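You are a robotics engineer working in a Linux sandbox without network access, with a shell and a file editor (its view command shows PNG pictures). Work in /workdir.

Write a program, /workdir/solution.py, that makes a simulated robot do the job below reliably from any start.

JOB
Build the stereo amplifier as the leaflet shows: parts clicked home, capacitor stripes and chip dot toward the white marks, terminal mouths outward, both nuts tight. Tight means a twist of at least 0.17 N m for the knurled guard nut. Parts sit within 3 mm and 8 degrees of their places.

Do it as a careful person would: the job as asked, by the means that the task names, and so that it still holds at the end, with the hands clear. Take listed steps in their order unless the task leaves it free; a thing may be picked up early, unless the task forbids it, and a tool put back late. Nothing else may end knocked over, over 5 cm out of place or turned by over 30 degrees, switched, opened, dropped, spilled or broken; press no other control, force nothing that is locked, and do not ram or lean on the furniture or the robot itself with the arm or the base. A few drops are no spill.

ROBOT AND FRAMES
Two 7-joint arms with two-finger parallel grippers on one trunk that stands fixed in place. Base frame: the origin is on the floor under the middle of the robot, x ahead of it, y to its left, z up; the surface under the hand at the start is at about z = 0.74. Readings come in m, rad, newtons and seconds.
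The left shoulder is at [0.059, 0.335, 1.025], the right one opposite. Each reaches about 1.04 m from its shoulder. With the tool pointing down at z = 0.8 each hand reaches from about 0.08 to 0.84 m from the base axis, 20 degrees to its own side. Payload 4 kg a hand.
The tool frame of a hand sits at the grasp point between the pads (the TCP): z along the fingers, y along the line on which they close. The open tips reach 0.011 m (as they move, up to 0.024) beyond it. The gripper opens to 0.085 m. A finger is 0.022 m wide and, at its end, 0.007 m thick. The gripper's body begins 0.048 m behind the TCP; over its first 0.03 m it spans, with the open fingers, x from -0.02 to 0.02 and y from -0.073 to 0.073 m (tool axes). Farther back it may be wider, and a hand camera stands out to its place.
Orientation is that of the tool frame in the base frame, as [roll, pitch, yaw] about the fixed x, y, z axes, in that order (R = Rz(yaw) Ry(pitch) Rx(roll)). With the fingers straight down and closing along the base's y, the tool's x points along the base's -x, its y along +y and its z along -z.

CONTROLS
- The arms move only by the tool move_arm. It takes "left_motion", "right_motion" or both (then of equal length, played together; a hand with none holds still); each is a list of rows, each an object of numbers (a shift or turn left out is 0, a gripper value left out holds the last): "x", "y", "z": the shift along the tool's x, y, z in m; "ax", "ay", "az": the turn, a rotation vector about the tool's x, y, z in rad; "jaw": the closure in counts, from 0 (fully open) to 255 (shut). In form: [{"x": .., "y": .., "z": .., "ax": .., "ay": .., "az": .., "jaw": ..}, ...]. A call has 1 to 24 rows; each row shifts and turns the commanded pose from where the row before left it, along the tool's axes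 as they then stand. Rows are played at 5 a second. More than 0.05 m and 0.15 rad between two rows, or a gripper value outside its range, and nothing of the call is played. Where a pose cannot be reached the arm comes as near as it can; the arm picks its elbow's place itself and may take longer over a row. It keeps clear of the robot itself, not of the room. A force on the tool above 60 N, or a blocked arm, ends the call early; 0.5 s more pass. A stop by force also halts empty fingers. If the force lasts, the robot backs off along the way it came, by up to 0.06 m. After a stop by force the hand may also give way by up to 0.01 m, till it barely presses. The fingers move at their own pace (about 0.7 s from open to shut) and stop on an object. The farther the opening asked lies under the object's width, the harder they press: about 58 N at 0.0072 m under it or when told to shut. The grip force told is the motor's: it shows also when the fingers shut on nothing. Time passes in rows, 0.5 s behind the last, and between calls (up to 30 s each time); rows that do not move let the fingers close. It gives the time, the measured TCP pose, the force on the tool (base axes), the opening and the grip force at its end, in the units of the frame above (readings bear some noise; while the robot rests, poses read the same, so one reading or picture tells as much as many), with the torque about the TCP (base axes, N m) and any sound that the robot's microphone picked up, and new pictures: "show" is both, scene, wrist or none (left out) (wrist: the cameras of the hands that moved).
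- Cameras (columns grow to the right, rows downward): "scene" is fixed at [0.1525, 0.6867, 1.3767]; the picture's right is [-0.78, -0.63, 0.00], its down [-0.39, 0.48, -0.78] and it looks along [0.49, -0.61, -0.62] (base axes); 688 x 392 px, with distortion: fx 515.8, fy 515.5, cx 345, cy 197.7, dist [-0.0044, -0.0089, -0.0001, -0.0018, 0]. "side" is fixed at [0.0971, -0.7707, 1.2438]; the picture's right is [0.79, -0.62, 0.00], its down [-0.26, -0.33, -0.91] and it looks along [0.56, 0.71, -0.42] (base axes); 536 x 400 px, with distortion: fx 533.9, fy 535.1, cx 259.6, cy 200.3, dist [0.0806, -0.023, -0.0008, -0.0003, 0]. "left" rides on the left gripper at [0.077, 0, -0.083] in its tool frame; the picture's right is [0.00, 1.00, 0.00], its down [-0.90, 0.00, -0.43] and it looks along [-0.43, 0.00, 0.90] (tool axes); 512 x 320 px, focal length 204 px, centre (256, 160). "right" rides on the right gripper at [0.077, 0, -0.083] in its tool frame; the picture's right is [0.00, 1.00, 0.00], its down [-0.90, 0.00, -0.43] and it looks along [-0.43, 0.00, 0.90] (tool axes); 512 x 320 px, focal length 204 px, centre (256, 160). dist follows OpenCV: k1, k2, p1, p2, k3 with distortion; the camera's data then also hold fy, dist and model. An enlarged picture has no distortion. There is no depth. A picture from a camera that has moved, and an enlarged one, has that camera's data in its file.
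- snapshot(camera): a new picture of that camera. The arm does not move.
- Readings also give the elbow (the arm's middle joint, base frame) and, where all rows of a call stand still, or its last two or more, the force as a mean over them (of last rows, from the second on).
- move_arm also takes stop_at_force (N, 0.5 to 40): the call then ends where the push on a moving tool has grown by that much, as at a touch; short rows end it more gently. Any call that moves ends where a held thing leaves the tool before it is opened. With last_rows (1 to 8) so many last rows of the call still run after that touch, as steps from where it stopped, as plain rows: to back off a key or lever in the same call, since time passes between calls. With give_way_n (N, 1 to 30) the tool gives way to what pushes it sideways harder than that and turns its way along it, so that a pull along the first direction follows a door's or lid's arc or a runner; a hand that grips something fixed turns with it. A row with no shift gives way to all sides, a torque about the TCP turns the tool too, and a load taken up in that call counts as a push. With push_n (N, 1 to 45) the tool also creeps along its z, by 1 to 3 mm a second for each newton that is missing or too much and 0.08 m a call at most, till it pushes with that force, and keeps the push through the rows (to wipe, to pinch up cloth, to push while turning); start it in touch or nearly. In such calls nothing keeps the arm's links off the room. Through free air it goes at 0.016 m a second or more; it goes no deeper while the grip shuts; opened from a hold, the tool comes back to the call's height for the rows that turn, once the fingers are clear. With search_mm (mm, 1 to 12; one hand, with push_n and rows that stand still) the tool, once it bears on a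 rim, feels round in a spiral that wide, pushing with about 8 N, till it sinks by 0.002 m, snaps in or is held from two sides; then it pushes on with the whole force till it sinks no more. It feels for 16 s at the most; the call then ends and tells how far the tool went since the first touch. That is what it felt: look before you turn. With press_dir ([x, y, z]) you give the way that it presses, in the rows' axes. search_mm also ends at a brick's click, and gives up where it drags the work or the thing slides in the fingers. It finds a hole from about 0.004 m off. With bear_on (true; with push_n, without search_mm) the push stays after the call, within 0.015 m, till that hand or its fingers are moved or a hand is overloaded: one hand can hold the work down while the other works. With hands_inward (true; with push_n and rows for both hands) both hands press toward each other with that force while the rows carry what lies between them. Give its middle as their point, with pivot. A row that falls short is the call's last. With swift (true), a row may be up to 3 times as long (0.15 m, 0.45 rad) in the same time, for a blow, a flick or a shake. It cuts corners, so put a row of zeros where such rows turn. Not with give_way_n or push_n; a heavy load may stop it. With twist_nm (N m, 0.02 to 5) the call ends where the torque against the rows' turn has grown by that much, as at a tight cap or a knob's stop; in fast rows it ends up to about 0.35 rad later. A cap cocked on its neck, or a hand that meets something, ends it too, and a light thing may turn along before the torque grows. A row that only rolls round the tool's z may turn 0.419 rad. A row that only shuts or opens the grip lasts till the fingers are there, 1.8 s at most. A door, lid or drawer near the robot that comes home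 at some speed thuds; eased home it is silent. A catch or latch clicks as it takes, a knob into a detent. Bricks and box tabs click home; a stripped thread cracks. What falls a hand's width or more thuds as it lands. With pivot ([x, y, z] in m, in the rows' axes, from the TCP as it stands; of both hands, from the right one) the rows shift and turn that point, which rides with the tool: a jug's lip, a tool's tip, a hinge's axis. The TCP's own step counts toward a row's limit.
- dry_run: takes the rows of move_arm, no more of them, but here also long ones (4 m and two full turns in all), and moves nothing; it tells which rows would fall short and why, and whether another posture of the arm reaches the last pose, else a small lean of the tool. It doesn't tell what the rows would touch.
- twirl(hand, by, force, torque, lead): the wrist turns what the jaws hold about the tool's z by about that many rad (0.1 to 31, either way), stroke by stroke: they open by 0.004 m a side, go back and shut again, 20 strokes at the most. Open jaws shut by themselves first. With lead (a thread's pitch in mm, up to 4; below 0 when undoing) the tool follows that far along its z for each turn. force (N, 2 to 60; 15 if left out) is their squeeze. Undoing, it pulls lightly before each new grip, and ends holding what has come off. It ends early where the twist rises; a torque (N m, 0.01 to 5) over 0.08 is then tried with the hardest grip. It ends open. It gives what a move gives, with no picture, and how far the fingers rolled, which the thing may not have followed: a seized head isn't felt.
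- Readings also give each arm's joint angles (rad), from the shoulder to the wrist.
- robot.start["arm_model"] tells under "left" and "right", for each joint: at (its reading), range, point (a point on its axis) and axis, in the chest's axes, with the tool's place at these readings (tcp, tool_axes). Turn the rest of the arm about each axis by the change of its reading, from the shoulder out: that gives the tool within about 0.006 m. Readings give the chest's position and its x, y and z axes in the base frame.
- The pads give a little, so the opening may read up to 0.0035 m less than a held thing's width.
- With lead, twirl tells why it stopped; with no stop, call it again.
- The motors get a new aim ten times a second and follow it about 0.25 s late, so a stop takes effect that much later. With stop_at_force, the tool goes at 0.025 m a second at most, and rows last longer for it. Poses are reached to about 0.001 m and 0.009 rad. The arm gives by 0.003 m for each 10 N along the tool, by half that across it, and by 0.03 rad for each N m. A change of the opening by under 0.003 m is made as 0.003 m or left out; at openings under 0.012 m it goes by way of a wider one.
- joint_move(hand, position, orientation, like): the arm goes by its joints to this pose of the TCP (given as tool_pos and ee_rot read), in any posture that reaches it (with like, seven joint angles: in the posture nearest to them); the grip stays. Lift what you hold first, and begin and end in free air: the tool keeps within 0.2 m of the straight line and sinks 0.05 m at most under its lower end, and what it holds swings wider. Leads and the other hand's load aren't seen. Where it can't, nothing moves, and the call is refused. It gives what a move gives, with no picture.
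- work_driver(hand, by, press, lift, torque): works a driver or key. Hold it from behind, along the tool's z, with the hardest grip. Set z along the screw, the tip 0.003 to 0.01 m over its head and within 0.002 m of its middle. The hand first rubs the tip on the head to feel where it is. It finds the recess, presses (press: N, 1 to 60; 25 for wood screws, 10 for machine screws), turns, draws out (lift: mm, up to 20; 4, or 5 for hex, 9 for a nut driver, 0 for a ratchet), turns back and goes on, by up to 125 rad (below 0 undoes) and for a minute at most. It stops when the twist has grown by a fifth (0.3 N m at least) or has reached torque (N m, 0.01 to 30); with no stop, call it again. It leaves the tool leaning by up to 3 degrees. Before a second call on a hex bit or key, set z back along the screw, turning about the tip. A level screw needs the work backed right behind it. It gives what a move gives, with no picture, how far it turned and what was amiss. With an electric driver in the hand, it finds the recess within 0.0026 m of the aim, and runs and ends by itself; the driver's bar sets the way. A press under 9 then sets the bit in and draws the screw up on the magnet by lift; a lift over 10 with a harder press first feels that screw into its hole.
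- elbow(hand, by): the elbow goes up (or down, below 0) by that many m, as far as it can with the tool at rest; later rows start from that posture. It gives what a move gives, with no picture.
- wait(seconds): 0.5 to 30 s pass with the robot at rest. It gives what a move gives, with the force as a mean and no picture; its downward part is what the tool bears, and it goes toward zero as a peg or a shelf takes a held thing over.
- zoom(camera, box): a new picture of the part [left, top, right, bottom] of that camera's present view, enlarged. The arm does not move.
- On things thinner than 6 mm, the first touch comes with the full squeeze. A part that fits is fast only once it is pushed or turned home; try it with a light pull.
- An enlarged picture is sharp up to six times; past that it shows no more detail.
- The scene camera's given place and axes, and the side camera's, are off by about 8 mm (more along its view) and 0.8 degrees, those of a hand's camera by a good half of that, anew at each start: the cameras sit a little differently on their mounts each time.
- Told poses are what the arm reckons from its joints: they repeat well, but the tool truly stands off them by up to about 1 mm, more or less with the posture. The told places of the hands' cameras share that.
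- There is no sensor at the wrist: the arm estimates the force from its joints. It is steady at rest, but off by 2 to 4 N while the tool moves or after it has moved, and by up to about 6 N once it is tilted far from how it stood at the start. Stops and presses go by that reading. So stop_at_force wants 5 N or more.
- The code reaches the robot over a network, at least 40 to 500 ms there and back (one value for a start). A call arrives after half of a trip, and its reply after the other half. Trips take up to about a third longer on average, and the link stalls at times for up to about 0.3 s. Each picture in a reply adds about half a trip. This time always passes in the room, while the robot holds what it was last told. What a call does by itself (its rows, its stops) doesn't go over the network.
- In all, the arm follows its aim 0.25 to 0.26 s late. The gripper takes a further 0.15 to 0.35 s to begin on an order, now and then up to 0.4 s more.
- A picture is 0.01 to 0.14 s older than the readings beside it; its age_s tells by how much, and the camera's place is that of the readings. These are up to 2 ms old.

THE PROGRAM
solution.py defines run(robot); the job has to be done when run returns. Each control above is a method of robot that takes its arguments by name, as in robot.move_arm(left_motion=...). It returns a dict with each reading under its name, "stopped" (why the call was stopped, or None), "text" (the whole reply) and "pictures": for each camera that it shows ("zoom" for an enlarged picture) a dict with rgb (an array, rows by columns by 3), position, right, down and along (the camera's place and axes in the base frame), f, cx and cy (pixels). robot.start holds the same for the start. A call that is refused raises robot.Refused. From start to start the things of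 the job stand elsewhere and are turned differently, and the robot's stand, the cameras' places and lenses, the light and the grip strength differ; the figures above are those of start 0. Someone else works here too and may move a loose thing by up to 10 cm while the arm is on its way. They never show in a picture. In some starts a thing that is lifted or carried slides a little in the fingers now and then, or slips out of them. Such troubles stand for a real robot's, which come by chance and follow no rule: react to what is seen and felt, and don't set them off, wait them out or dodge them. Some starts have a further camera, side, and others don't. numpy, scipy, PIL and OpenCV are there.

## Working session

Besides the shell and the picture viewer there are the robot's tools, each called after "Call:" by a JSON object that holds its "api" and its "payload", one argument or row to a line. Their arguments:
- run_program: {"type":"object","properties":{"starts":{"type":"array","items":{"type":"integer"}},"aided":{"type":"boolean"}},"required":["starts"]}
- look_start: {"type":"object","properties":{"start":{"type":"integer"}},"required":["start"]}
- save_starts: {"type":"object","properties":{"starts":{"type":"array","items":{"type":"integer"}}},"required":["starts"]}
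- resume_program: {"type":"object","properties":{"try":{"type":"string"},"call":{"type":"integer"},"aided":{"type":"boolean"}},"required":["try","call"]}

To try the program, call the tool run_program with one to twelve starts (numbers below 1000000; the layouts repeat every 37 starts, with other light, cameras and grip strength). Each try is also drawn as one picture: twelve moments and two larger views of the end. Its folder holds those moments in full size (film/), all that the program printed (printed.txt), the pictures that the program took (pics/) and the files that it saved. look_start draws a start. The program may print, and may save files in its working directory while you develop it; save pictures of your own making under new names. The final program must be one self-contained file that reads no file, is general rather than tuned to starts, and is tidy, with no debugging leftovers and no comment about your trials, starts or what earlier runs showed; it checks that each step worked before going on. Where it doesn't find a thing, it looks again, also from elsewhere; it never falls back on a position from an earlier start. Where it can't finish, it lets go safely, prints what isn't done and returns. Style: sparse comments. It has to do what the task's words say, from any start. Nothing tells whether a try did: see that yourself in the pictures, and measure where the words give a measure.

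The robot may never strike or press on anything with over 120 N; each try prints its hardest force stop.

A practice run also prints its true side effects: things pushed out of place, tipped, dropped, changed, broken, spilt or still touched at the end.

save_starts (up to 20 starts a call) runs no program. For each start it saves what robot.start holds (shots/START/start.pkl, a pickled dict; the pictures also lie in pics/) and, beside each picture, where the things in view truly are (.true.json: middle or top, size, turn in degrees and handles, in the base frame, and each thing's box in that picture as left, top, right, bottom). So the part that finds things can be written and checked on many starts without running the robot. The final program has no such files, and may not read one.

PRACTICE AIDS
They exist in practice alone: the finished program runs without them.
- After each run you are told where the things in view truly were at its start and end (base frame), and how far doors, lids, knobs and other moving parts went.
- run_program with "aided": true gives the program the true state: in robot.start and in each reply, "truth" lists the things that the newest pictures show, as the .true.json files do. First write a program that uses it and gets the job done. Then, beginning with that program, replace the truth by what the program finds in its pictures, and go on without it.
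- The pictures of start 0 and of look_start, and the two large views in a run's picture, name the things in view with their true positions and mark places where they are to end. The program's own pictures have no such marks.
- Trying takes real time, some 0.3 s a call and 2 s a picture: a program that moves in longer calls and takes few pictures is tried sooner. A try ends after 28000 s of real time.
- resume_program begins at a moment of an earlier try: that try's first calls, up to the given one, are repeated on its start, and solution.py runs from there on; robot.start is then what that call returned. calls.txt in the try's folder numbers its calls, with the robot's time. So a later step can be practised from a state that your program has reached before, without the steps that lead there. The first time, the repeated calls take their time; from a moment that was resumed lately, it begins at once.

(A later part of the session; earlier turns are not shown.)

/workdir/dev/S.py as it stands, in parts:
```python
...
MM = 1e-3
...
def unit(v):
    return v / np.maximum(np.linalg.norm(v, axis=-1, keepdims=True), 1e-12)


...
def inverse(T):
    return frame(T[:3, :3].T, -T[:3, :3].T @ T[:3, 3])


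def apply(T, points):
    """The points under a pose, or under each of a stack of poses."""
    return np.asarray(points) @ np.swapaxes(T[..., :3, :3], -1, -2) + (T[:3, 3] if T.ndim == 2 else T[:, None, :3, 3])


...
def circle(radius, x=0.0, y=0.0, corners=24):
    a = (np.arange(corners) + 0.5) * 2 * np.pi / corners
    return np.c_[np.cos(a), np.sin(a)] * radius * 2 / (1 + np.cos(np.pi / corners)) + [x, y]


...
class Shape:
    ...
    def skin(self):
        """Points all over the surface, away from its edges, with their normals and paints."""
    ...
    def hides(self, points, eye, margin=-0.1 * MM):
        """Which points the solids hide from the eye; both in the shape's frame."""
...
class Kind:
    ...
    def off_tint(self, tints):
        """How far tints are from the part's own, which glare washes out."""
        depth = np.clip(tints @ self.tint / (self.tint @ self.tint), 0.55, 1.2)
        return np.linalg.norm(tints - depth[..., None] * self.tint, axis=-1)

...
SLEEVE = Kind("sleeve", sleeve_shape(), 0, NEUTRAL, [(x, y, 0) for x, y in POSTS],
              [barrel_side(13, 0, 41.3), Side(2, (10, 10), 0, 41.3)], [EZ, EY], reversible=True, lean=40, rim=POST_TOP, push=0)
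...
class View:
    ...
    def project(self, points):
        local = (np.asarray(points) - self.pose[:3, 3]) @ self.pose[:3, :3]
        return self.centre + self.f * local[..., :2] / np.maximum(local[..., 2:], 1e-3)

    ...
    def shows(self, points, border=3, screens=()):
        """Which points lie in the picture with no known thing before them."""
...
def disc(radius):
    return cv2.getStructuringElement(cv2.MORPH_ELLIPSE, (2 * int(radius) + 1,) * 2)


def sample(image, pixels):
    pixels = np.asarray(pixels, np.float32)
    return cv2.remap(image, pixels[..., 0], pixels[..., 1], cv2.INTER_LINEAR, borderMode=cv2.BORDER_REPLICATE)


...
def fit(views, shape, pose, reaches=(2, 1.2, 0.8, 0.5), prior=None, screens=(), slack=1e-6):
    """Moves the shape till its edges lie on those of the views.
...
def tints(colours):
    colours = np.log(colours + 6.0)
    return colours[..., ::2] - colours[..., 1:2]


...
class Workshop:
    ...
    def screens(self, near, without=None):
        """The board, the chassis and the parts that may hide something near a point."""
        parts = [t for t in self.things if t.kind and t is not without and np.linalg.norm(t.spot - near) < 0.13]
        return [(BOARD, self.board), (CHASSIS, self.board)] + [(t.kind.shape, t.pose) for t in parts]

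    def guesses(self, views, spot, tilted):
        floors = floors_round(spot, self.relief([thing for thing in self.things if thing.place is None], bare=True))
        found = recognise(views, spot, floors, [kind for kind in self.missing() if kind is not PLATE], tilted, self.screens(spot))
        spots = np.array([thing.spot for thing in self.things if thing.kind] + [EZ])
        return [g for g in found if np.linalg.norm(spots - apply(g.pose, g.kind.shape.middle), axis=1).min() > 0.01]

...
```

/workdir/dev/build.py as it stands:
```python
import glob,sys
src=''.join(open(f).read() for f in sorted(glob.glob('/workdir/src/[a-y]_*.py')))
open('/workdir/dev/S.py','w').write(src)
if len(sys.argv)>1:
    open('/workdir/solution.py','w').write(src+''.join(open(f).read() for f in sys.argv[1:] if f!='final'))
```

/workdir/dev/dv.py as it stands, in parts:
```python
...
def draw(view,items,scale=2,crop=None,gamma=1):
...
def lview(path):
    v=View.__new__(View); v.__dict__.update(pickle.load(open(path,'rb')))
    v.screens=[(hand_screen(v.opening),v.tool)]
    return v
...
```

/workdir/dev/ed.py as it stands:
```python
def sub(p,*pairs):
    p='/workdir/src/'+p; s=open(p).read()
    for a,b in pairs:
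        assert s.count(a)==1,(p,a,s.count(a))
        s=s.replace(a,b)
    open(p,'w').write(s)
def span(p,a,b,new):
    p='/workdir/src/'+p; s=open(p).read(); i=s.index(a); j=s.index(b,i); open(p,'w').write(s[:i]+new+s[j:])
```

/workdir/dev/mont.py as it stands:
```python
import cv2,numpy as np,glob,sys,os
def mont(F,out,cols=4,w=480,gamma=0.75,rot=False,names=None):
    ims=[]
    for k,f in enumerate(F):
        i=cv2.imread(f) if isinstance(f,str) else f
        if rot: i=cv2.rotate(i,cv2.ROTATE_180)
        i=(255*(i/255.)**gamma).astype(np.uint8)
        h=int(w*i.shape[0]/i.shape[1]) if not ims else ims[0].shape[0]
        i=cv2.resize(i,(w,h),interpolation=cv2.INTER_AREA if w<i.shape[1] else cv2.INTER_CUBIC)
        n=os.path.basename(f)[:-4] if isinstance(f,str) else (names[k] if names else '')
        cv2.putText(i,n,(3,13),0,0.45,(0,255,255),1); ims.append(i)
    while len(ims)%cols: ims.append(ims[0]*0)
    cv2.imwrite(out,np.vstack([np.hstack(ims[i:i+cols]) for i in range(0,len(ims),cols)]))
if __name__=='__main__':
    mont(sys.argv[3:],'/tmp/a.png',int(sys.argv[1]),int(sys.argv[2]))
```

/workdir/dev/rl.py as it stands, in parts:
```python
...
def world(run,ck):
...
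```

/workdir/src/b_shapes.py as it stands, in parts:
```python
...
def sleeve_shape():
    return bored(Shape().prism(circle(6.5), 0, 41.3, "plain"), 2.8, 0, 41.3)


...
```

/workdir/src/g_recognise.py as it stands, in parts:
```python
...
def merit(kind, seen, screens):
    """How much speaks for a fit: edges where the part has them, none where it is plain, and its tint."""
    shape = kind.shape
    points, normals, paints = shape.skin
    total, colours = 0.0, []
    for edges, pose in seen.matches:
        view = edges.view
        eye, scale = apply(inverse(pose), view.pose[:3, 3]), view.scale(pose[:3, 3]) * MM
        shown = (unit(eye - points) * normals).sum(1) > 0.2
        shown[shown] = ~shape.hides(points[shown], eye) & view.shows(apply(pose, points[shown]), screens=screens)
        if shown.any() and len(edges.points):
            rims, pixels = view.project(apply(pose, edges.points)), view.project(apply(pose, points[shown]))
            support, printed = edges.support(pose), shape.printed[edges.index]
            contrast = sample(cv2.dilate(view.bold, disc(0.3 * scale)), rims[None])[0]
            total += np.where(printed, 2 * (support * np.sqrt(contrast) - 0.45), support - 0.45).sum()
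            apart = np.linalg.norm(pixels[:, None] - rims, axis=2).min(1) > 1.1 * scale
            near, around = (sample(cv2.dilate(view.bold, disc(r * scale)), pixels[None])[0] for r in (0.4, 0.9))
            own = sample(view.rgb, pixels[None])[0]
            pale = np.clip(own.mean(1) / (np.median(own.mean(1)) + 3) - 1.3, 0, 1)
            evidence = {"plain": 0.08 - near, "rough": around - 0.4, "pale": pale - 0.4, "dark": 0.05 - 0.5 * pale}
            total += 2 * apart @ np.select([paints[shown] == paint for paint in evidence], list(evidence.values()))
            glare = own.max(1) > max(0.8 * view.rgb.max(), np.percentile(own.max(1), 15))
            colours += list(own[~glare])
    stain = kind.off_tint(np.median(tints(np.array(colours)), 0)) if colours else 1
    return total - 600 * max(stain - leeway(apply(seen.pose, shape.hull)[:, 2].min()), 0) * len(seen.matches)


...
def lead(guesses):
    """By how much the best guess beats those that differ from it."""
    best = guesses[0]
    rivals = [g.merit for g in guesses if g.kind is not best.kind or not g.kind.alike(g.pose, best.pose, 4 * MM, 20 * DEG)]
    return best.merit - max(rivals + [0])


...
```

```bash
cd /workdir; ls runs/018_start5 | head -100 | tr '\n' ' '; cat dev/lg.sh dev/sv.py; grep -n "CKPT" runs/018_start5/log.txt | head -12; awk '/CKPT p8 /,/CKPT p9 /' runs/018_start5/log.txt | cut -c1-220
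```

```text
cal_left_0_001.pkl cal_left_1_001.pkl cal_left_2_001.pkl cal_left_3_001.pkl cal_right_0_001.pkl cal_right_1_001.pkl cal_right_2_001.pkl cal_right_3_001.pkl calls.txt close_001.pkl close_002.pkl close_003.pkl close_004.pkl close_005.pkl close_006.pkl close_007.pkl close_008.pkl close_009.pkl close_010.pkl close_011.pkl close_012.pkl close_013.pkl close_014.pkl close_015.pkl close_016.pkl close_017.pkl close_018.pkl close_019.pkl close_020.pkl close_021.pkl close_022.pkl close_023.pkl close_024.pkl close_025.pkl close_026.pkl close_027.pkl close_028.pkl close_029.pkl close_030.pkl close_031.pkl close_032.pkl close_033.pkl close_034.pkl close_035.pkl close_036.pkl close_037.pkl close_038.pkl film film.png fin_left_001.pkl fin_right_001.pkl hand_001.pkl hand_002.pkl hand_003.pkl hand_004.pkl hand_005.pkl hand_006.pkl hand_007.pkl hand_008.pkl hand_009.pkl hand_010.pkl hand_011.pkl hand_012.pkl hand_013.pkl hand_014.pkl hand_015.pkl hand_016.pkl hand_017.pkl hand_018.pkl hand_019.pkl hand_020.pkl hand_021.pkl hand_022.pkl hand_023.pkl hand_024.pkl hand_025.pkl hand_026.pkl hand_027.pkl hand_028.pkl hand_029.pkl hand_030.pkl hand_031.pkl hand_032.pkl hand_033.pkl hand_034.pkl hand_035.pkl hand_036.pkl hand_037.pkl hand_038.pkl hand_039.pkl hand_040.pkl hand_041.pkl hand_042.pkl hand_043.pkl hand_044.pkl hand_045.pkl hand_046.pkl hand_047.pkl hand_048.pkl log.txt #!/bin/bash
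# lg.sh RUN [egrep pattern to keep]
grep -v -E '^\[[0-9]+\] (cal|sv|mount|exam|CHECKPOINT) ' /workdir/runs/$1/log.txt | grep -E "${2:-.}" | sed -E 's/^\[[0-9]+\] //; s/ +/ /g; s/\[ /[/g; s/ \]/]/g; s/(sight|hand|seated)_//' | cut -c1-${3:-170}
"""sv.py RUN name... : draw saved sight/hand/seated views with the stored pose"""
from dv import *
from mont import mont
import sys
KN={k.name:k for k in KIT}
def tile(path,r=.035):
    v=lview(path)
    if not hasattr(v,'name'): return [v.rgb[...,::-1]]
    k=KN[v.name]; pose=v.tool@v.held if 'hand_' in path else v.held; c=apply(pose,k.shape.middle); r=max(r,1.3*k.shape.radius)
    return [cv2.resize(draw(v,I,2,(c,r),.8),(300,300),interpolation=cv2.INTER_AREA) for I in ([],[(k.shape,pose)])]
if __name__=='__main__':
    T=[];N=[]
    for a in sys.argv[1:]:
        if 'start' in a: run=a
        else:
            t=tile(f'/workdir/runs/{run}/{a}.pkl'); T+=t; N+=[run[4:]+' '+a]*len(t)
    mont(T,'/tmp/a.png',4 if T[0].shape[1]==300 else 3,300 if T[0].shape[1]==300 else 420,1,names=N)
67:[418] CKPT p0 time 370.40 cpu 27.62 MB 198
84:[494] CKPT p1 time 415.10 cpu 28.36 MB 198
115:[654] CKPT p2 time 498.40 cpu 31.09 MB 198
146:[833] CKPT p3 time 614.20 cpu 37.19 MB 238
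174:[970] CKPT p4 time 687.10 cpu 38.79 MB 238
208:[1134] CKPT p5 time 800.80 cpu 51.56 MB 242
229:[1244] CKPT p6 time 884.90 cpu 52.24 MB 242
246:[1321] CKPT p7 time 929.30 cpu 52.98 MB 242
310:[1718] CKPT p8 time 1176.40 cpu 65.91 MB 242
352:[1923] CKPT p9 time 1292.60 cpu 70.10 MB 242
367:[1981] CKPT p10 time 1332.50 cpu 71.82 MB 242
382:[2045] CKPT p11 time 1371.90 cpu 73.75 MB 242
[1718] CKPT p8 time 1176.40 cpu 65.91 MB 242
[1718] == PLAN capacitor left 55 -20 4.70 True [ 22.3 429.2 -13.1] [ 48. -61.   2.]
[1729] sight sight_014 0.87 118.44 [ 0.2  0.3 -0.2] [-0.2 -0.9  0.2]
[1735]    feel 3.10 [-3.2  2.5  5.1] False
[1735] down 1.83 [ 0.3  0.7 -1.2] [-3.2  2.5  5.1]
[1738] ground 0.60 [-3.1  2.4  5.2]
[1745] grip 22.00 22.00 [-2.5  2.8 -0.3] [-0.  -0.5 -0.5] 57.20
[1750] hand hand_026 0.78 0.78 0 [0.6 0.  1.2] 0.22 22.00
[1764] hand hand_027 0.51 0.51 0 [0.1 0.1 0. ] -0.28 21.60
[1764] board 0.73 780 [-0.   0.4  0.9] [-0.2 -0.  -0. ] 0.00
[1773]    feel 7.75 [-1.2  0.6  0.1] True
[1777]    feel 7.76 [-1.1 -0.1  0.2] True
[1777] touch [-0.2 -0.6  3.8] rim 3.80 [-1.1 -0.1  0.2]
[1799]   push 10 {'search_mm': 3} [ 45.  -70.8  48. ] F [-0.2  0.   7.6] the left tool went since the first touch: [-0.0033, 0.0017, 0.0001] | stops so far: 1 | stopped in row 6 (left hand): it sank and bears again, or i
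[1805]   push 2 {} [ 44.6 -71.3  48. ] F [-0.7  2.1  2.4] stops so far: 1
[1809]    feel 7.95 [-1.1  1.7  1.6] True
[1809] searched True [-4.1  1.   4. ]
[1815]   push 14 {} [ 44.2 -71.4  48.1] F [-0.7  0.6 11.7] stops so far: 1
[1822]   push 25 {} [ 44.2 -71.4  47.9] F [-0.8 -0.  23.7] stops so far: 1
[1828]   push 2 {} [ 44.6 -71.4  47.8] F [-0.4  0.5  7.3] stops so far: 1
[1828] pushed False [-3.9  1.   3.8]
[1837] board 0.74 883 [ 0.1 -0.1  0.9] [-0.2  0.  -0. ] 0.00
[1837] seated seated_004 0.43 6.78 [-0.4  0.9  1.4] [-0.8  3.5 -6.5] False
[1843] board 0.84 751 [-0.4 -0.3  0.2] [ 0.1 -0.  -0. ] 0.00
[1845] seated seated_005 0.69 31.26 [-2.8  0.   2.8] [ -9.1   8.5 -99. ] False
[1845] TROUBLE Trouble the capacitor sits askew [ 81.6 -51.  101.3]
[1849] == PLAN capacitor left -2 10 2.78 True [ 48.4 -61.1  21.2] [ 48. -61.   2.]
[1854] sight sight_015 0.77 57.94 [ 0.6 -0.4  0.1] [ 0.9 -0.7  5.1]
[1859]    feel 0.03 [ 0.7 -0.3  1.9] False
[1859] down 20.07 [0.1 0.2 0. ] [ 0.7 -0.3  1.9]
[1868] grip 22.00 22.00 [-0.2 -0.5  2. ] [ 1.  -0.3 -0.3] 56.70
[1873] hand hand_028 0.82 0.82 0 [ 0.6 -0.   0. ] 0.30 22.00
[1883] hand hand_029 0.65 0.65 0 [ 0.  -0.2  0. ] 0.28 22.00
[1883] board 0.85 442 [ 0.2 -0.5  0.4] [ 0.1 -0.1 -0. ] 0.00
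[1894]    feel 7.36 [-0.1  0.9  0.2] True
[1899]    feel 6.36 [0.7 0.2 1. ] True
[1899] touch [ 0.2 -0.2  2.4] rim 3.80 [0.7 0.2 1. ]
[1905]   push 14 {} [ 47.7 -63.9  49. ] F [ 0.3  0.8 11.1] stops so far: 1
[1912] HEARD left heard: snap | stops so far: 1
[1912]   push 25 {} [ 48.1 -63.6  48. ] F [-0.4  1.5 22.8] heard: snap | stops so far: 1
[1919]   push 2 {} [ 48.2 -63.7  48. ] F [0.4 1.1 7.5] stops so far: 1
[1919] pushed True [0.1 0.3 0.7]
[1923] CKPT p9 time 1292.60 cpu 70.10 MB 242
```

```bash
cd /workdir/dev; python3 sv.py 018_start5 sight_014 hand_026 hand_027 seated_004 seated_005 sight_015 hand_028 hand_029
```

```text
(no output)
```

View /tmp/a.png

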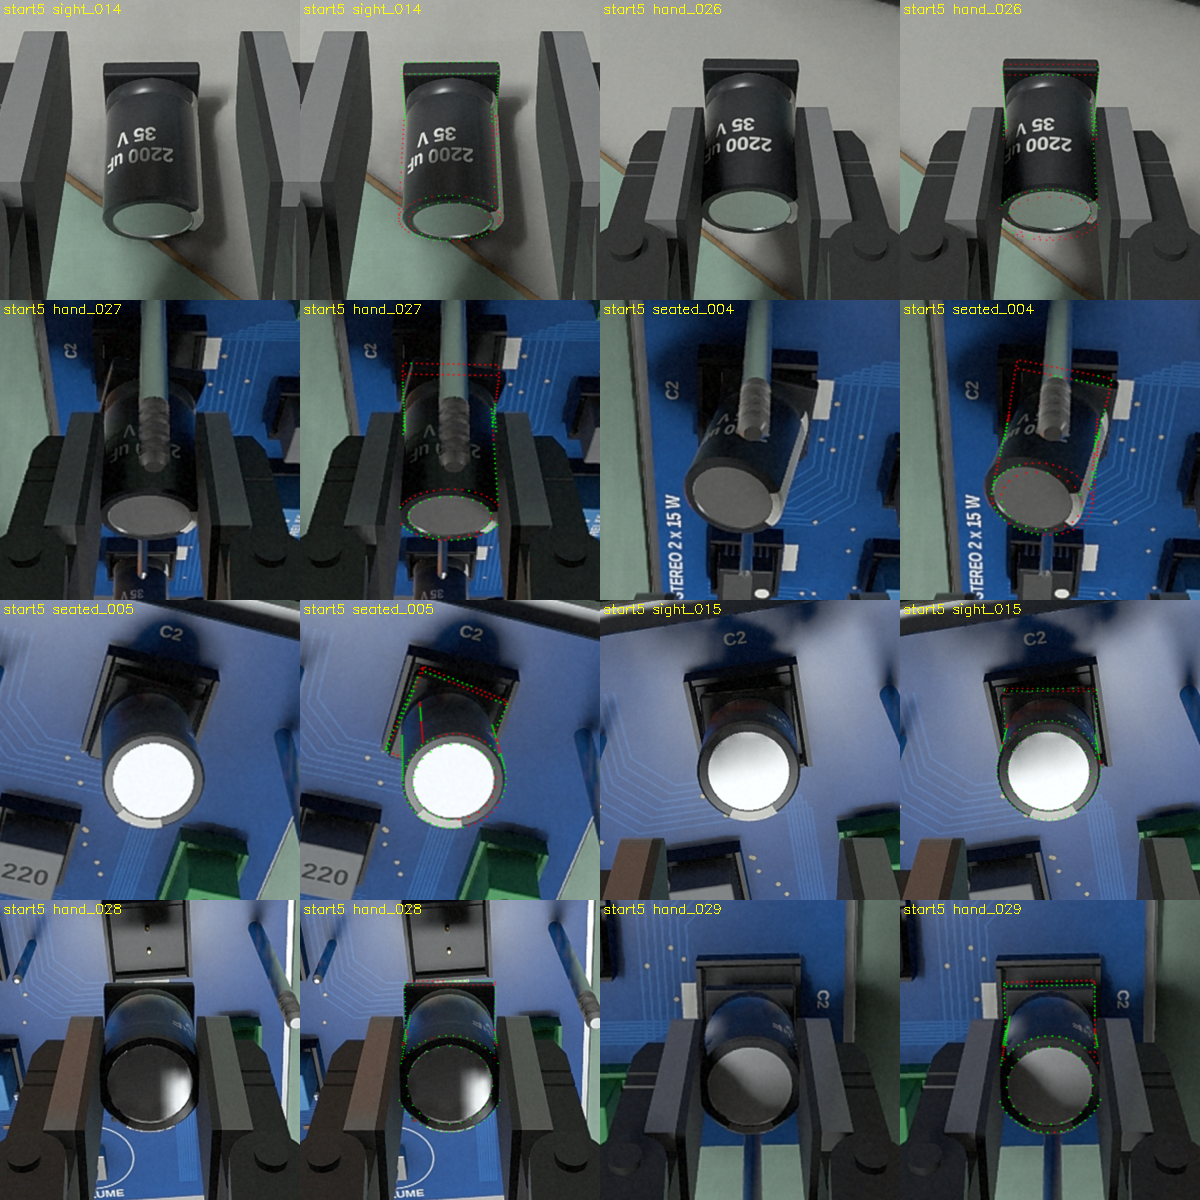

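```bash
cd /workdir; awk '/CKPT p10 /,0' runs/018_start13/log.txt | cut -c1-200 | head -90; cat dev/mont.py; cat dev/dv.py | head -60
```

```text
[1464] CKPT p10 time 990.10 cpu 52.22 MB 237
[1466] == PLAN sleeve right 10 10 2.43 True [ 168.  -277.5    2. ] [48.  97.  41.3]
[1477] sight sight_014 0.74 53.35 [-0.8  0.5  0. ] [ 0.2 -0.3 -0.4]
[1484]    feel -0.81 [ 1.9 -0.1  0.8] False
[1484] down 24.07 [-0.3  0.7 -0.8] [ 1.9 -0.1  0.8]
[1490] grip 13.30 13.00 [2.2 0.1 1.3] [ 0.3 -0.6  0.2] 42.30
[1495] hand hand_026 0.74 0.74 0 [-0.2 -0.4 -0.3] -0.12 12.90
[1503] SLIP right [ 61.2  51.7 126.3] 4.60 13.30 stopped in row 16 (right hand): the held thing left the tool; the commanded pose is now the measured one
[1503] TROUBLE Gone the part slipped out [ 61.2  51.7 126.3]
[1503] search ['sleeve'] [0.1 0.1 0.1]
[1507] sv [ 0.1 -0.  -0. ] 0.05 sv_019
[1512] sv [ 0.2  0.1 -0. ] 0.04 sv_020
[1517] exam [ 95.6  60.8 -16. ] close_038 sleeve 0.51 19.54 19.54
[1526] exam [ 95.6  60.8 -16. ] close_039 sleeve 0.79 -8.10 -8.10
[1533] exam [ 94.2  37.8 -16. ] close_040 sleeve 0.23 -22.33 -22.33
[1544] exam [ 94.2  37.8 -16. ] close_041 sleeve 0.82 -7.67 -7.67
[1551] changed  [ 10.3 -80.9   6. ] 17.40 32.24 0.12
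[1551] changed  [ 41.5 -96.    6. ] 20.90 24.14 0.06
[1551] changed  [21. -2.  6.] 21.29 29.97 0.13
[1551] changed  [26.1 24.1  6. ] 9.53 15.42 0.13
[1551] changed  [  1.9 128.9   6. ] 13.44 26.29 0.08
[1551] changed  [ 64.9 -36.2   6. ] 74.14 94.54 0.17
[1551] changed  [74.8 52.3  6. ] 47.58 47.71 0.24
[1551] changed  [ 62.6 -42.    6. ] 49.44 56.54 0.20
[1551] changed  [71.3  0.5  6. ] 9.36 9.36 0.38
[1554] changed  [ 46.7 -99.6   6. ] 20.46 34.43 0.05
[1554] changed  [57.2 12.3  6. ] 88.40 167.30 0.24
[1554] changed  [ 66.9 -62.3   6. ] 11.87 20.03 0.34
[1559] exam [  1.9 128.9   6. ] close_042 sleeve 0.13 -6.61 -6.61
[1563] exam [  1.9 128.9   6. ] close_043 sleeve 0.23 -6.33 -6.33
[1567] exam [ 41.5 -96.    6. ] close_044 sleeve 0.08 -426.87 -426.87
[1574] exam [ 41.5 -96.    6. ] close_045 sleeve 0.80 8.18 8.18
[1580] exam [ 41.5 -96.    6. ] close_046 sleeve 0.48 2.10 2.10
[1584] exam [26.1 24.1  6. ] close_047 sleeve 0.58 -322.79 -322.79
[1590] exam [26.1 24.1  6. ] close_048 sleeve 0.30 -113.55 -113.55
[1595] exam [74.8 52.3  6. ] close_049 sleeve 0.77 1.45 1.45
[1602] exam [74.8 52.3  6. ] close_050 sleeve 0.80 -0.04 -0.04
[1606] exam [ 62.6 -42.    6. ] close_051 sleeve 0.54 -53.30 -53.30
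[1612] exam [ 62.6 -42.    6. ] close_052 sleeve 0.46 -6.68 -6.68
[1615] exam [21. -2.  6.] close_053 sleeve 0.23 -260.42 -260.42
[1623] exam [21. -2.  6.] close_054 sleeve 0.38 -30.47 -30.47
[1626] exam [71.3  0.5  6. ] close_055 sleeve 0.00 -480.00 -480.00
[1633] exam [71.3  0.5  6. ] close_056 sleeve 0.17 -42.81 -42.81
[1637] exam [ 10.3 -80.9   6. ] close_057 sleeve 0.43 -335.74 -335.74
[1643] exam [ 10.3 -80.9   6. ] close_058 sleeve 0.42 -147.72 -147.72
[1646] exam [ 66.9 -62.3   6. ] close_059 sleeve 0.24 -152.28 -152.28
[1652] exam [ 66.9 -62.3   6. ] close_060 sleeve 0.00 -57.51 -57.51
[1652] search ['sleeve'] [0.1 0.1 0.1]
[1656] sv [ 0.1 -0.  -0. ] 0.05 sv_021
[1660] sv [ 0.1  0.1 -0. ] 0.05 sv_022
[1664] exam [ 93.2  51.3 -16. ] close_061 sleeve 0.81 3.52 3.52
[1674] exam [ 93.2  51.3 -16. ] close_062 sleeve 0.78 0.51 0.51
[1684] exam [ 93.2  51.3 -16. ] close_063 sleeve 0.84 5.12 5.12
[1689] changed  [ 12.5 -91.2   6. ] 19.64 29.17 0.16
[1689] changed  [20.4  0.2  6. ] 21.92 31.82 0.12
[1689] changed  [ -6.6 128.5   6. ] 11.54 13.49 0.10
[1689] changed  [ 68.4 -37.2   6. ] 53.85 101.08 0.18
[1689] changed  [75.4 50.8  6. ] 45.54 48.43 0.21
[1689] changed  [ 67.5 -43.9   6. ] 43.18 50.82 0.18
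[1692] changed  [56.9  7.8  6. ] 79.74 204.77 0.23
[1696] exam [ 68.4 -37.2   6. ] close_064 sleeve 0.30 -143.59 -143.59
[1702] exam [ 68.4 -37.2   6. ] close_065 sleeve 0.44 -65.53 -65.53
[1710] exam [ -6.6 128.5   6. ] close_066 sleeve 0.29 -34.33 -34.33
[1723] exam [ -6.6 128.5   6. ] close_067 sleeve 0.31 -3.91 -3.91
[1727] exam [75.4 50.8  6. ] close_068 sleeve 0.67 -4.23 -4.23
[1734] exam [75.4 50.8  6. ] close_069 sleeve 0.86 2.48 2.48
[1742] exam [75.4 50.8  6. ] close_070 sleeve 0.84 -0.52 -0.52
[1748] exam [ 12.5 -91.2   6. ] close_071 sleeve 0.60 29.02 29.02
[1754] exam [ 12.5 -91.2   6. ] close_072 sleeve 0.31 -56.67 -56.67
[1757] exam [20.4  0.2  6. ] close_073 sleeve 0.43 -271.55 -271.55
[1764] exam [20.4  0.2  6. ] close_074 sleeve 0.27 -216.04 -216.04
[1764] search ['sleeve'] None
[1768] sv [-0.2  0.1 -0. ] 0.92 sv_023
[1771] sv [ 0.1  0.3 -0. ] 0.93 sv_024
[1774] sv [ 0.2  0.4 -0. ] 0.64 sv_025
[1778] sv [-0.2  0.4 -0. ] 0.45 sv_026
[1782] sv [ 0.2  0.1 -0. ] 0.19 sv_027
[1787] sv [-0.1  0.5 -0. ] 0.05 sv_028
[1790] sv [-0.   0.2 -0. ] 0.03 sv_029
[1794] sv [-0.3  0.  -0. ] 0.02 sv_030
[1798] sv [-0.2 -0.2 -0. ] 0.96 sv_031
[1806] sv [ 0.1 -0.3 -0. ] 0.89 sv_032
[1810] sv [-0.1 -0.4 -0. ] 0.66 sv_033
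[1815] sv [ 0.3 -0.2 -0. ] 0.38 sv_034
[1820] sv [-0.1 -0.1 -0. ] 0.05 sv_035
[1824] exam [ 94.8  51.9 -16. ] close_075 sleeve 0.70 7.30 3.91
[1835] exam [ 94.8  51.9 -16. ] close_076 sleeve 0.80 0.58 0.58
[1846] exam [ 94.8  51.9 -16. ] close_077 sleeve 0.85 7.70 7.70
[1852] exam [182.  211.4 -16. ] close_078 sleeve 0.41 20.49 20.49
[1858] exam [182.  211.4 -16. ] close_079 sleeve 0.33 3.96 3.96
import cv2,numpy as np,glob,sys,os
def mont(F,out,cols=4,w=480,gamma=0.75,rot=False,names=None):
    ims=[]
    for k,f in enumerate(F):
        i=cv2.imread(f) if isinstance(f,str) else f
        if rot: i=cv2.rotate(i,cv2.ROTATE_180)
        i=(255*(i/255.)**gamma).astype(np.uint8)
        h=int(w*i.shape[0]/i.shape[1]) if not ims else ims[0].shape[0]
        i=cv2.resize(i,(w,h),interpolation=cv2.INTER_AREA if w<i.shape[1] else cv2.INTER_CUBIC)
        n=os.path.basename(f)[:-4] if isinstance(f,str) else (names[k] if names else '')
        cv2.putText(i,n,(3,13),0,0.45,(0,255,255),1); ims.append(i)
    while len(ims)%cols: ims.append(ims[0]*0)
    cv2.imwrite(out,np.vstack([np.hstack(ims[i:i+cols]) for i in range(0,len(ims),cols)]))
if __name__=='__main__':
    mont(sys.argv[3:],'/tmp/a.png',int(sys.argv[1]),int(sys.argv[2]))
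from S import *
import pickle,glob
def load(run,n): return pickle.load(open(f'/workdir/runs/{run}/{n}.pkl','rb'))
def draw(view,items,scale=2,crop=None,gamma=1):
    im=cv2.resize((255*(view.rgb[...,::-1]/255.)**gamma).astype(np.uint8),None,fx=scale,fy=scale,interpolation=cv2.INTER_CUBIC)
    for k,(shape,pose) in enumerate(items):
        e=Edges(view,shape,pose,0.6*MM)
        if not len(e.points): continue
        for p,s in zip(view.project(apply(pose,e.points)),e.support(pose)):
            cv2.circle(im,tuple(int(x) for x in np.round(((p+.5)*scale-.5)*8)),6,(0,255,0) if s>.4 else (0,0,255),-1,cv2.LINE_AA,3)
    if crop is not None:
        c=((view.project(crop[0])+.5)*scale).astype(int); r=int(crop[1]*view.scale(crop[0])*scale)
        im=cv2.getRectSubPix(im,(2*r,2*r),tuple(map(float,c)))
    return im
def fit_params(make,p0,groups,free,iters=(1.5,1.0,0.7,0.5,0.4,0.4),sig=2.0):
    """groups: list of [views,pose]; joint GN on params and poses"""
    p={k:v+(0.0137*(1+i%3) if k in free else 0) for i,(k,v) in enumerate(p0.items())}
    for reach in iters:
        sh=make(p); alt={}
        for k in free:
            for d in (1e-3,-1e-3):
                a=make({**p,k:p[k]+d})
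                if len(a.edge)==len(sh.edge): alt[k]=(a.edge-sh.edge)/d; break
        for k in free: alt.setdefault(k,0*sh.edge)
        n=len(free); A=np.eye(n)/sig**2; b=np.zeros(n); keep=[]
        for G in groups:
            G[1]=fit(G[0],sh,G[1],(reach,),prior=G[2] if len(G)>2 else None).pose
            H=np.zeros((6+n,6+n)); g=np.zeros(6+n); H[:6,:6]+=stiffness(2*MM,.15)
            if len(G)>2: H[:6,:6]+=G[2][1]
            for v in G[0]:
                e=Edges(v,sh,G[1],reach*MM)
                if not len(e.points): continue
                J=e.rates(G[1]); J=np.c_[J,np.stack([(J[:,:3]*alt[k][e.index]).sum(1) for k in free],1)]
                w=e.weights(e.misses(G[1]),reach*MM*.5); H+=J.T@(J*w[:,None]); g+=J.T@(w*e.misses(G[1]))
            K=np.linalg.solve(H[:6,:6],np.c_[H[:6,6:],g[:6]])
            A+=H[6:,6:]-H[6:,:6]@K[:,:-1]; b+=g[6:]-H[6:,:6]@K[:,-1]; keep.append(K)
        d=np.linalg.solve(A,b)
        for k,x in zip(free,d): p[k]+=x
        for G,K in zip(groups,keep): G[1]=nudged(G[1],K[:,-1]-K[:,:-1]@d)
    sd=np.sqrt(np.diag(np.linalg.inv(A)))
    print(' '.join(f'{k}={p[k]:.2f}'+(f'(±{s:.2f})' if s>.05 else '') for k,s in zip(free,sd)))
    return p
def lview(path):
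    v=View.__new__(View); v.__dict__.update(pickle.load(open(path,'rb')))
    v.screens=[(hand_screen(v.opening),v.tool)]
    return v
def mosaic(views,x0,x1,y0,y1,z=0.742,s=1400):
    j,i=np.meshgrid(np.arange(int((y1-y0)*s)),np.arange(int((x1-x0)*s)))
    X=np.stack([x1-(i+.5)/s,y1-(j+.5)/s,0*i+z],-1); out=np.zeros(X.shape,np.uint8); best=np.full(i.shape,9.)
    for v in views:
        p=v.project(X); ok=((p>0)&(p<v.size-1)).all(-1); d=np.linalg.norm(X[...,:2]-v.pose[:2,3],axis=-1); ok&=d<best
        out[ok]=sample(v.rgb,p)[ok]; best[ok]=d[ok]
    return out[...,::-1]
```

```bash
cd /workdir/dev; cat rl.py; cat > q.py <<'E'
from dv import *
from mont import mont
R='/workdir/runs/018_start13/'
names=['close_038','close_039','close_061','close_062','close_063','close_069','close_075','close_077','close_071']
mont([lview(R+n+'.pkl').rgb[...,::-1] for n in names],'/tmp/a.png',3,430,.8,names=names)
E
python3 q.py
```

```text
"""rl.py RUN CKPT x0 x1 y0 y1: mosaic and relief"""
from dv import *
from mont import mont
import sys
np.set_printoptions(precision=1,suppress=True,linewidth=200)
def world(run,ck):
    d=pickle.load(open(f'/workdir/runs/{run}/{ck}.ck','rb')); w=Assembly.__new__(Assembly); w.arms=[]
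    for s in d['arms']:
        a=Arm.__new__(Arm); a.__dict__.update(s); w.arms.append(a)
    w.active=w.arms[HANDS.index(d['active'])]; w.leaflet=d['leaflet']; w.board=d['board']; w.bench=bare_bench(w.leaflet); w.wary=False
    w.cleared=np.zeros(Relief.SIZE,np.uint8); w.clutter=np.unpackbits(d['clutter'])[:Relief.SIZE.prod()].reshape(Relief.SIZE); w.note_clutter(NOTHING); w.things=[]; w.shunned=[]
    for s in d['things']:
        t=Thing(None); t.__dict__.update(s); t.kind=[k for k in KIT if k.name==s['kind']][0]; w.things.append(t)
    return w
if __name__=='__main__':
    run,ck=sys.argv[1:3]; x0,x1,y0,y1=map(float,sys.argv[3:7]); w=world(run,ck); s=600/(y1-y0)
    vs=[lview(f) for f in sorted(glob.glob(f'/workdir/runs/{run}/sv_*.pkl'))][:int(sys.argv[7]) if len(sys.argv)>7 else 16]
    im=mosaic(vs,x0,x1,y0,y1,MAT,s).copy(); j,i=np.meshgrid(np.arange(im.shape[1]),np.arange(im.shape[0])); X=np.stack([x1-(i+.5)/s,y1-(j+.5)/s],-1)
    mont([im,cv2.applyColorMap(np.clip((w.relief().height(X)-TABLE)*2000,0,255).astype(np.uint8),cv2.COLORMAP_JET)],'/tmp/a.png',2,600,.8)
```

View /tmp/a.png

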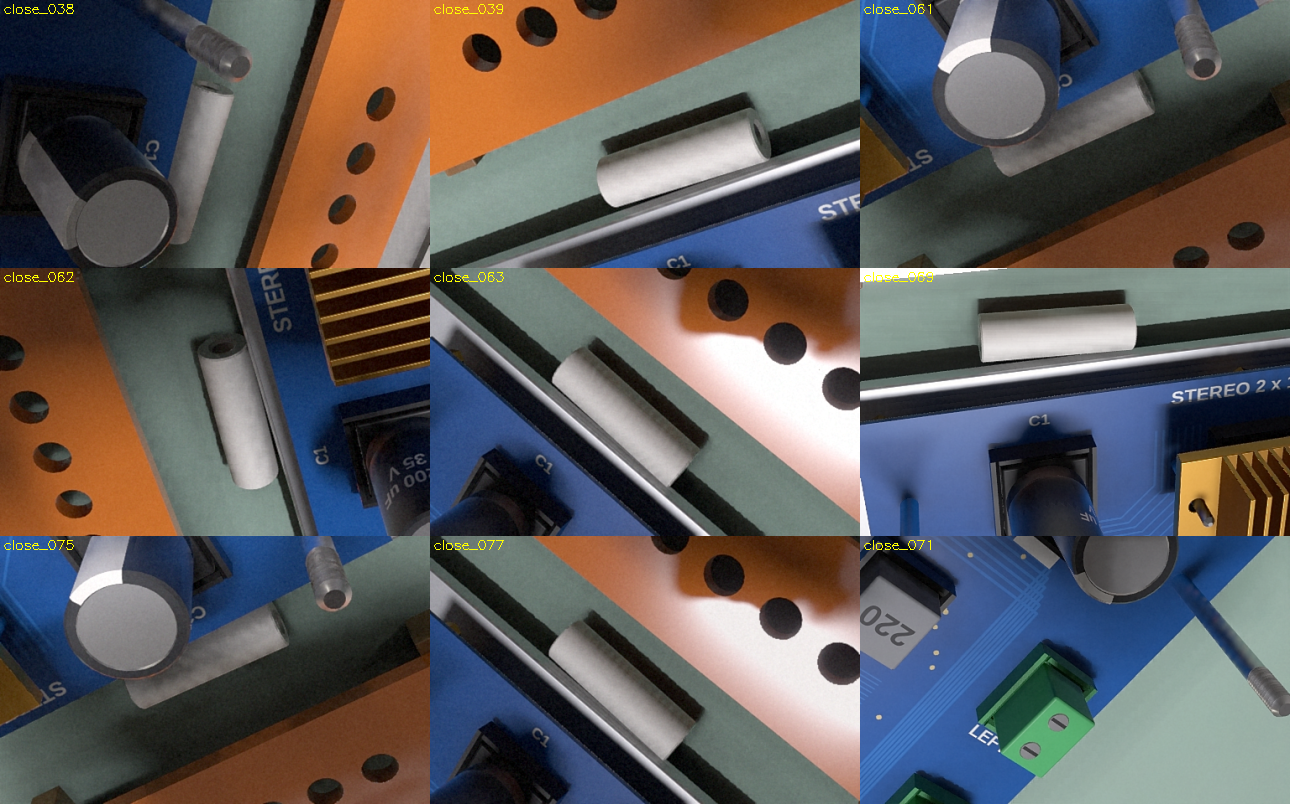

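```bash
cd /workdir/dev; python3 build.py >/dev/null; cat > q.py <<'E'
from rl import *
R='/workdir/runs/018_start13/'
w=world('018_start13','p10'); w.things=[t for t in w.things if not (t.kind is SLEEVE and abs(t.spot[0]-.168)<.01 and abs(t.spot[1]+.2775)<.01)]
def parts(kind, seen, screens):
    shape = kind.shape
    points, normals, paints = shape.skin
    for edges, pose in seen.matches:
        view = edges.view
        eye, scale = apply(inverse(pose), view.pose[:3, 3]), view.scale(pose[:3, 3]) * MM
        shown = (unit(eye - points) * normals).sum(1) > 0.2
        shown[shown] = ~shape.hides(points[shown], eye) & view.shows(apply(pose, points[shown]), screens=screens)
        if shown.any() and len(edges.points):
            rims, pixels = view.project(apply(pose, edges.points)), view.project(apply(pose, points[shown]))
            support, printed = edges.support(pose), shape.printed[edges.index]
            apart = np.linalg.norm(pixels[:, None] - rims, axis=2).min(1) > 1.1 * scale
            near = sample(cv2.dilate(view.bold, disc(.4 * scale)), pixels[None])[0]
            own = sample(view.rgb, pixels[None])[0]
            print(len(support), (support-.45).sum().round(1), 'plain', apart.sum(), (2*apart@(.08-near)).round(1), 'tint', np.median(tints(own),0).round(2), float(kind.off_tint(np.median(tints(own),0))))
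np.set_printoptions(precision=2)
T=[]
for names in (['close_038','close_039'],['close_061','close_062','close_063'],['close_068','close_069','close_070']):
    vs=[lview(R+n+'.pkl') for n in names]; spot=np.array([.094,.052,-.016])
    g=w.guesses(vs,spot,False)[0]; print(g.support,g.merit,apply(g.pose,SLEEVE.shape.middle)*1e3, g.pose[:3,2])
    parts(SLEEVE, fit(vs,SLEEVE.shape,g.pose,(.5,),None,w.screens(spot),.3*MM), w.screens(spot))
    T+=[cv2.resize(draw(v,[(SLEEVE.shape,g.pose)],2,(apply(g.pose,SLEEVE.shape.middle),.035),.8),(300,300)) for v in vs]
mont(T,'/tmp/a.png',4,300,1)
print(len(SLEEVE.shape.skin[0]))
E
python3 q.py
```

```text
0.6908030875602085 11.399561378058824 [ 80.72  56.96 -21.12] [ 0.02  1.   -0.04]
32 13.0 plain 0 0.0 tint [-0.82  0.66] 1.078470303445323
63 10.2 plain 152 -1.0 tint [ 0.03 -0.01] 0.040452169085190434
0.7323612104252465 -1.6007221053384022 [ 87.76  52.54 -13.3 ] [0.04 1.   0.  ]
73 18.5 plain 152 -17.8 tint [ 0.05 -0.02] 0.04741894170161323
103 13.8 plain 193 -63.2 tint [ 0.03 -0.01] 0.03582367240818687
92 45.2 plain 200 -24.0 tint [ 0.03 -0.02] 0.0371474446269244
0.8473553147971332 -5.172772471589892 [ 87.64  52.7  -13.76] [-0.04 -1.    0.  ]
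72 23.5 plain 160 -24.5 tint [ 0.05 -0.04] 0.04580953603129423
92 43.4 plain 184 -30.1 tint [ 0.02 -0.01] 0.029593265972832995
97 34.0 plain 188 -34.5 tint [ 0.02 -0.01] 0.030562315259744146
632
```

View /tmp/a.png

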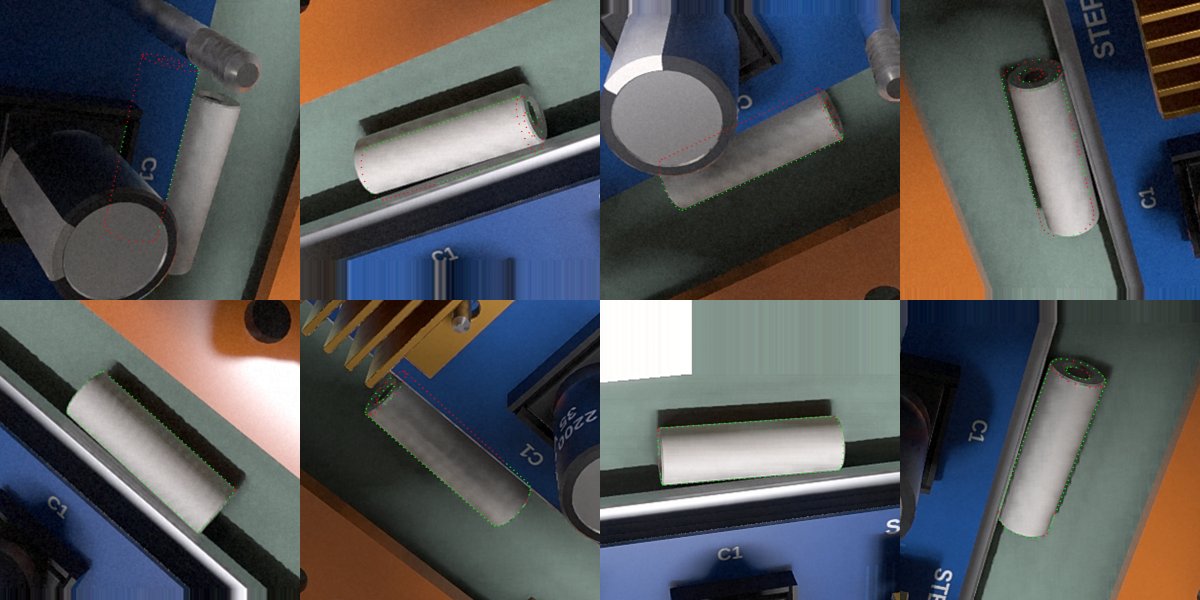

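```bash
cd /workdir/dev; python3 - <<'E'
from ed import *
sub('g_recognise.py',('''evidence = {"plain": 0.08 - near, "rough"''','''evidence = {"plain": 0.08 - near, "shaded": 0.09 - 0.4 * near, "rough"'''),
 ('''"rough": around - 0.4, "pale": pale - 0.4, "dark": 0.05 - 0.5 * pale}''','''"rough": around - 0.4,
                        "pale": pale - 0.4, "dark": 0.05 - 0.5 * pale}'''))
sub('b_shapes.py',('''circle(6.5), 0, 41.3, "plain")''','''circle(6.5), 0, 41.3, "shaded", "plain")'''))
E
python3 build.py; cat > q.py <<'E'
from rl import *
R='/workdir/runs/018_start13/'
w=world('018_start13','p10'); w.things=[t for t in w.things if not (t.kind is SLEEVE and abs(t.spot[0]-.168)<.01 and abs(t.spot[1]+.2775)<.01)]
L=[l for l in open(R+'log.txt') if ' exam ' in l][37:]
vs=[];last=None
for l in L:
    m=re.search(r'exam \[(.*?)\] (close_\d+) (.*)',l); spot=np.array(m[1].split(),float)*MM
    if last is None or np.linalg.norm(spot-last)>1e-4: vs=[]
    last=spot; vs.append(lview(R+m[2]+'.pkl'))
    if len(vs)>1:
        g=w.guesses(vs,spot,False)
        if g and g[0].support>.55: print(spot*1e3,m[2],m[3],'|',round(g[0].support,2),round(g[0].merit),round(lead(g)),apply(g[0].pose,SLEEVE.shape.middle)*1e3,g[0].pose[:3,2])
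print(len(L))
E
python3 q.py
```

```text
[ 95.6  60.8 -16. ] close_039 sleeve 0.79 -8.10 -8.10 | 0.79 34 34 [ 87.5  52.1 -12.5] [-0. -1. -0.]
[ 94.2  37.8 -16. ] close_041 sleeve 0.82 -7.67 -7.67 | 0.82 38 38 [ 87.   52.9 -12.9] [ 0.  1. -0.]
[ 41.5 -96.    6. ] close_045 sleeve 0.80 8.18 8.18 | 0.76 8 8 [  61.8 -107.1  -19.2] [-1.  0. -0.]
[74.8 52.3  6. ] close_050 sleeve 0.80 -0.04 -0.04 | 0.81 45 45 [ 87.5  52.5 -13.1] [-0. -1. -0.]
[ 93.2  51.3 -16. ] close_062 sleeve 0.78 0.51 0.51 | 0.78 33 33 [ 86.9  52.9 -13.1] [ 0.  1. -0.]
[ 93.2  51.3 -16. ] close_063 sleeve 0.84 5.12 5.12 | 0.83 38 38 [ 87.2  52.8 -13.2] [ 0.  1. -0.]
[75.4 50.8  6. ] close_069 sleeve 0.86 2.48 2.48 | 0.86 42 40 [ 87.7  52.5 -13.7] [ 0.  1. -0.]
[75.4 50.8  6. ] close_070 sleeve 0.84 -0.52 -0.52 | 0.84 40 40 [ 87.6  52.6 -13.8] [ 0.  1. -0.]
[ 94.8  51.9 -16. ] close_076 sleeve 0.80 0.58 0.58 | 0.69 20 20 [ 87.8  53.1 -13.2] [ 0.  1. -0.]
[ 94.8  51.9 -16. ] close_077 sleeve 0.85 7.70 7.70 | 0.84 42 42 [ 87.2  52.8 -13.1] [0. 1. 0.]
[78.7 49.7  6. ] close_086 sleeve 0.82 -1.03 -1.03 | 0.82 39 39 [ 87.5  52.6 -12.9] [-0. -1. -0.]
[ 92.2  52.2 -16. ] close_098 sleeve 0.86 -2.04 -2.04 | 0.86 40 40 [ 87.6  53.  -13.7] [-0. -1. -0.]
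[78.5 52.   6. ] close_108 sleeve 0.82 1.10 1.10 | 0.81 41 41 [ 87.4  52.7 -13.1] [-0. -1. -0.]
[78.5 52.   6. ] close_109 sleeve 0.37 -3.64 -3.64 | 0.8 36 36 [ 87.1  52.8 -13.1] [-0. -1. -0.]
[ 93.2  70.8 -16. ] close_122 sleeve 0.86 7.66 7.66 | 0.85 48 48 [ 88.   52.6 -13.5] [-0. -1. -0.]
[ 93.2  70.8 -16. ] close_123 sleeve 0.87 1.47 1.47 | 0.84 41 37 [ 88.   52.4 -13.7] [-0. -1. -0.]
[  49.2 -100.1    6. ] close_129 sleeve 0.78 10.71 3.00 | 0.77 10 0 [  32.7 -108.1  -16.7] [1. 0. 0.]
[75.4 50.6  6. ] close_134 sleeve 0.82 4.90 4.90 | 0.83 44 35 [ 87.9  52.9 -13.8] [ 0.  1. -0.]
[75.4 50.6  6. ] close_135 sleeve 0.83 1.09 1.09 | 0.82 40 40 [ 87.7  53.  -14.1] [ 0.  1. -0.]
[ 93.1  56.3 -16. ] close_145 sleeve 0.78 -7.98 -7.98 | 0.79 30 30 [ 86.9  52.8 -12.5] [-0. -1.  0.]
[ 93.3  35.4 -16. ] close_147 sleeve 0.38 -15.17 -15.17 | 0.86 31 31 [ 87.2  52.9 -12.9] [0. 1. 0.]
[75.3 51.3  6. ] close_157 sleeve 0.78 -4.70 -4.70 | 0.79 34 34 [ 87.   52.9 -12.8] [0. 1. 0.]
[ 93.5  52.2 -16. ] close_166 sleeve 0.82 -5.64 -5.64 | 0.82 41 41 [ 87.6  52.7 -13.7] [-0. -1.  0.]
[78.7 50.8  6. ] close_170 sleeve 0.83 0.58 0.58 | 0.84 42 42 [ 87.4  52.6 -12.6] [-0. -1. -0.]
[78.7 50.8  6. ] close_171 sleeve 0.35 -4.40 -4.40 | 0.81 35 35 [ 87.1  52.7 -12.6] [-0. -1. -0.]
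[59.4 92.4  6. ] close_180 sleeve 0.54 -2.06 -2.06 | 0.91 74 74 [48.2 95.8 22.1] [ 0. -0.  1.]
[ 92.5  41.7 -16. ] close_192 sleeve 0.82 -7.11 -7.11 | 0.82 33 33 [ 86.9  53.1 -13. ] [0. 1. 0.]
[59.4 91.8  6. ] close_200 sleeve 0.67 4.68 3.08 | 0.75 37 33 [47.2 98.  19.8] [-0.   0.1  1. ]
[59.4 91.8  6. ] close_201 sleeve 0.79 2.51 2.51 | 0.89 67 60 [47.8 95.9 21.9] [-0. -0.  1.]
[75.  51.4  6. ] close_203 sleeve 0.82 8.71 8.36 | 0.81 49 48 [ 87.8  52.3 -13.1] [-0. -1. -0.]
[75.  51.4  6. ] close_204 sleeve 0.79 3.51 3.51 | 0.8 43 43 [ 87.3  52.4 -13.1] [-0. -1. -0.]
[ 91.9  70.4 -16. ] close_214 sleeve 0.84 3.34 3.34 | 0.8 42 42 [ 87.9  52.7 -13.7] [-0. -1.  0.]
[ 91.9  70.4 -16. ] close_215 sleeve 0.81 0.42 0.42 | 0.81 43 43 [ 87.8  52.8 -13.9] [-0. -1. -0.]
[78.6 50.7  6. ] close_227 sleeve 0.85 11.35 11.35 | 0.84 47 47 [ 87.5  52.7 -12.8] [-0. -1. -0.]
[78.6 50.7  6. ] close_228 sleeve 0.81 5.25 5.25 | 0.81 39 39 [ 87.1  52.8 -12.9] [-0. -1. -0.]
[58.5 92.7  6. ] close_237 sleeve 0.37 -32.73 -32.73 | 0.92 75 75 [48.2 95.8 21.9] [ 0. -0.  1.]
[ 66.9 -59.6   6. ] close_243 sleeve 0.70 -25.22 -25.22 | 0.83 11 11 [ 76.7 -63.7 -20.1] [-0.   1.  -0.2]
[ 93.8  63.2 -16. ] close_247 sleeve 0.84 15.14 15.14 | 0.84 49 49 [ 88.   52.7 -13.7] [-0. -1.  0.]
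[ 93.8  63.2 -16. ] close_248 sleeve 0.84 6.15 6.15 | 0.84 48 48 [ 87.7  52.7 -13.8] [-0. -1.  0.]
[ 92.7  37.  -16. ] close_250 sleeve 0.84 -1.67 -1.67 | 0.84 41 41 [ 87.7  52.7 -13.9] [-0. -1.  0.]
[66.8 55.9  6. ] close_260 sleeve 0.42 -12.36 -12.36 | 0.86 31 28 [ 87.   52.7 -12.9] [0. 1. 0.]
[58.6 93.1  6. ] close_262 sleeve 0.31 -34.05 -34.05 | 0.91 74 71 [48.3 95.9 21.8] [ 0. -0.  1.]
237
```

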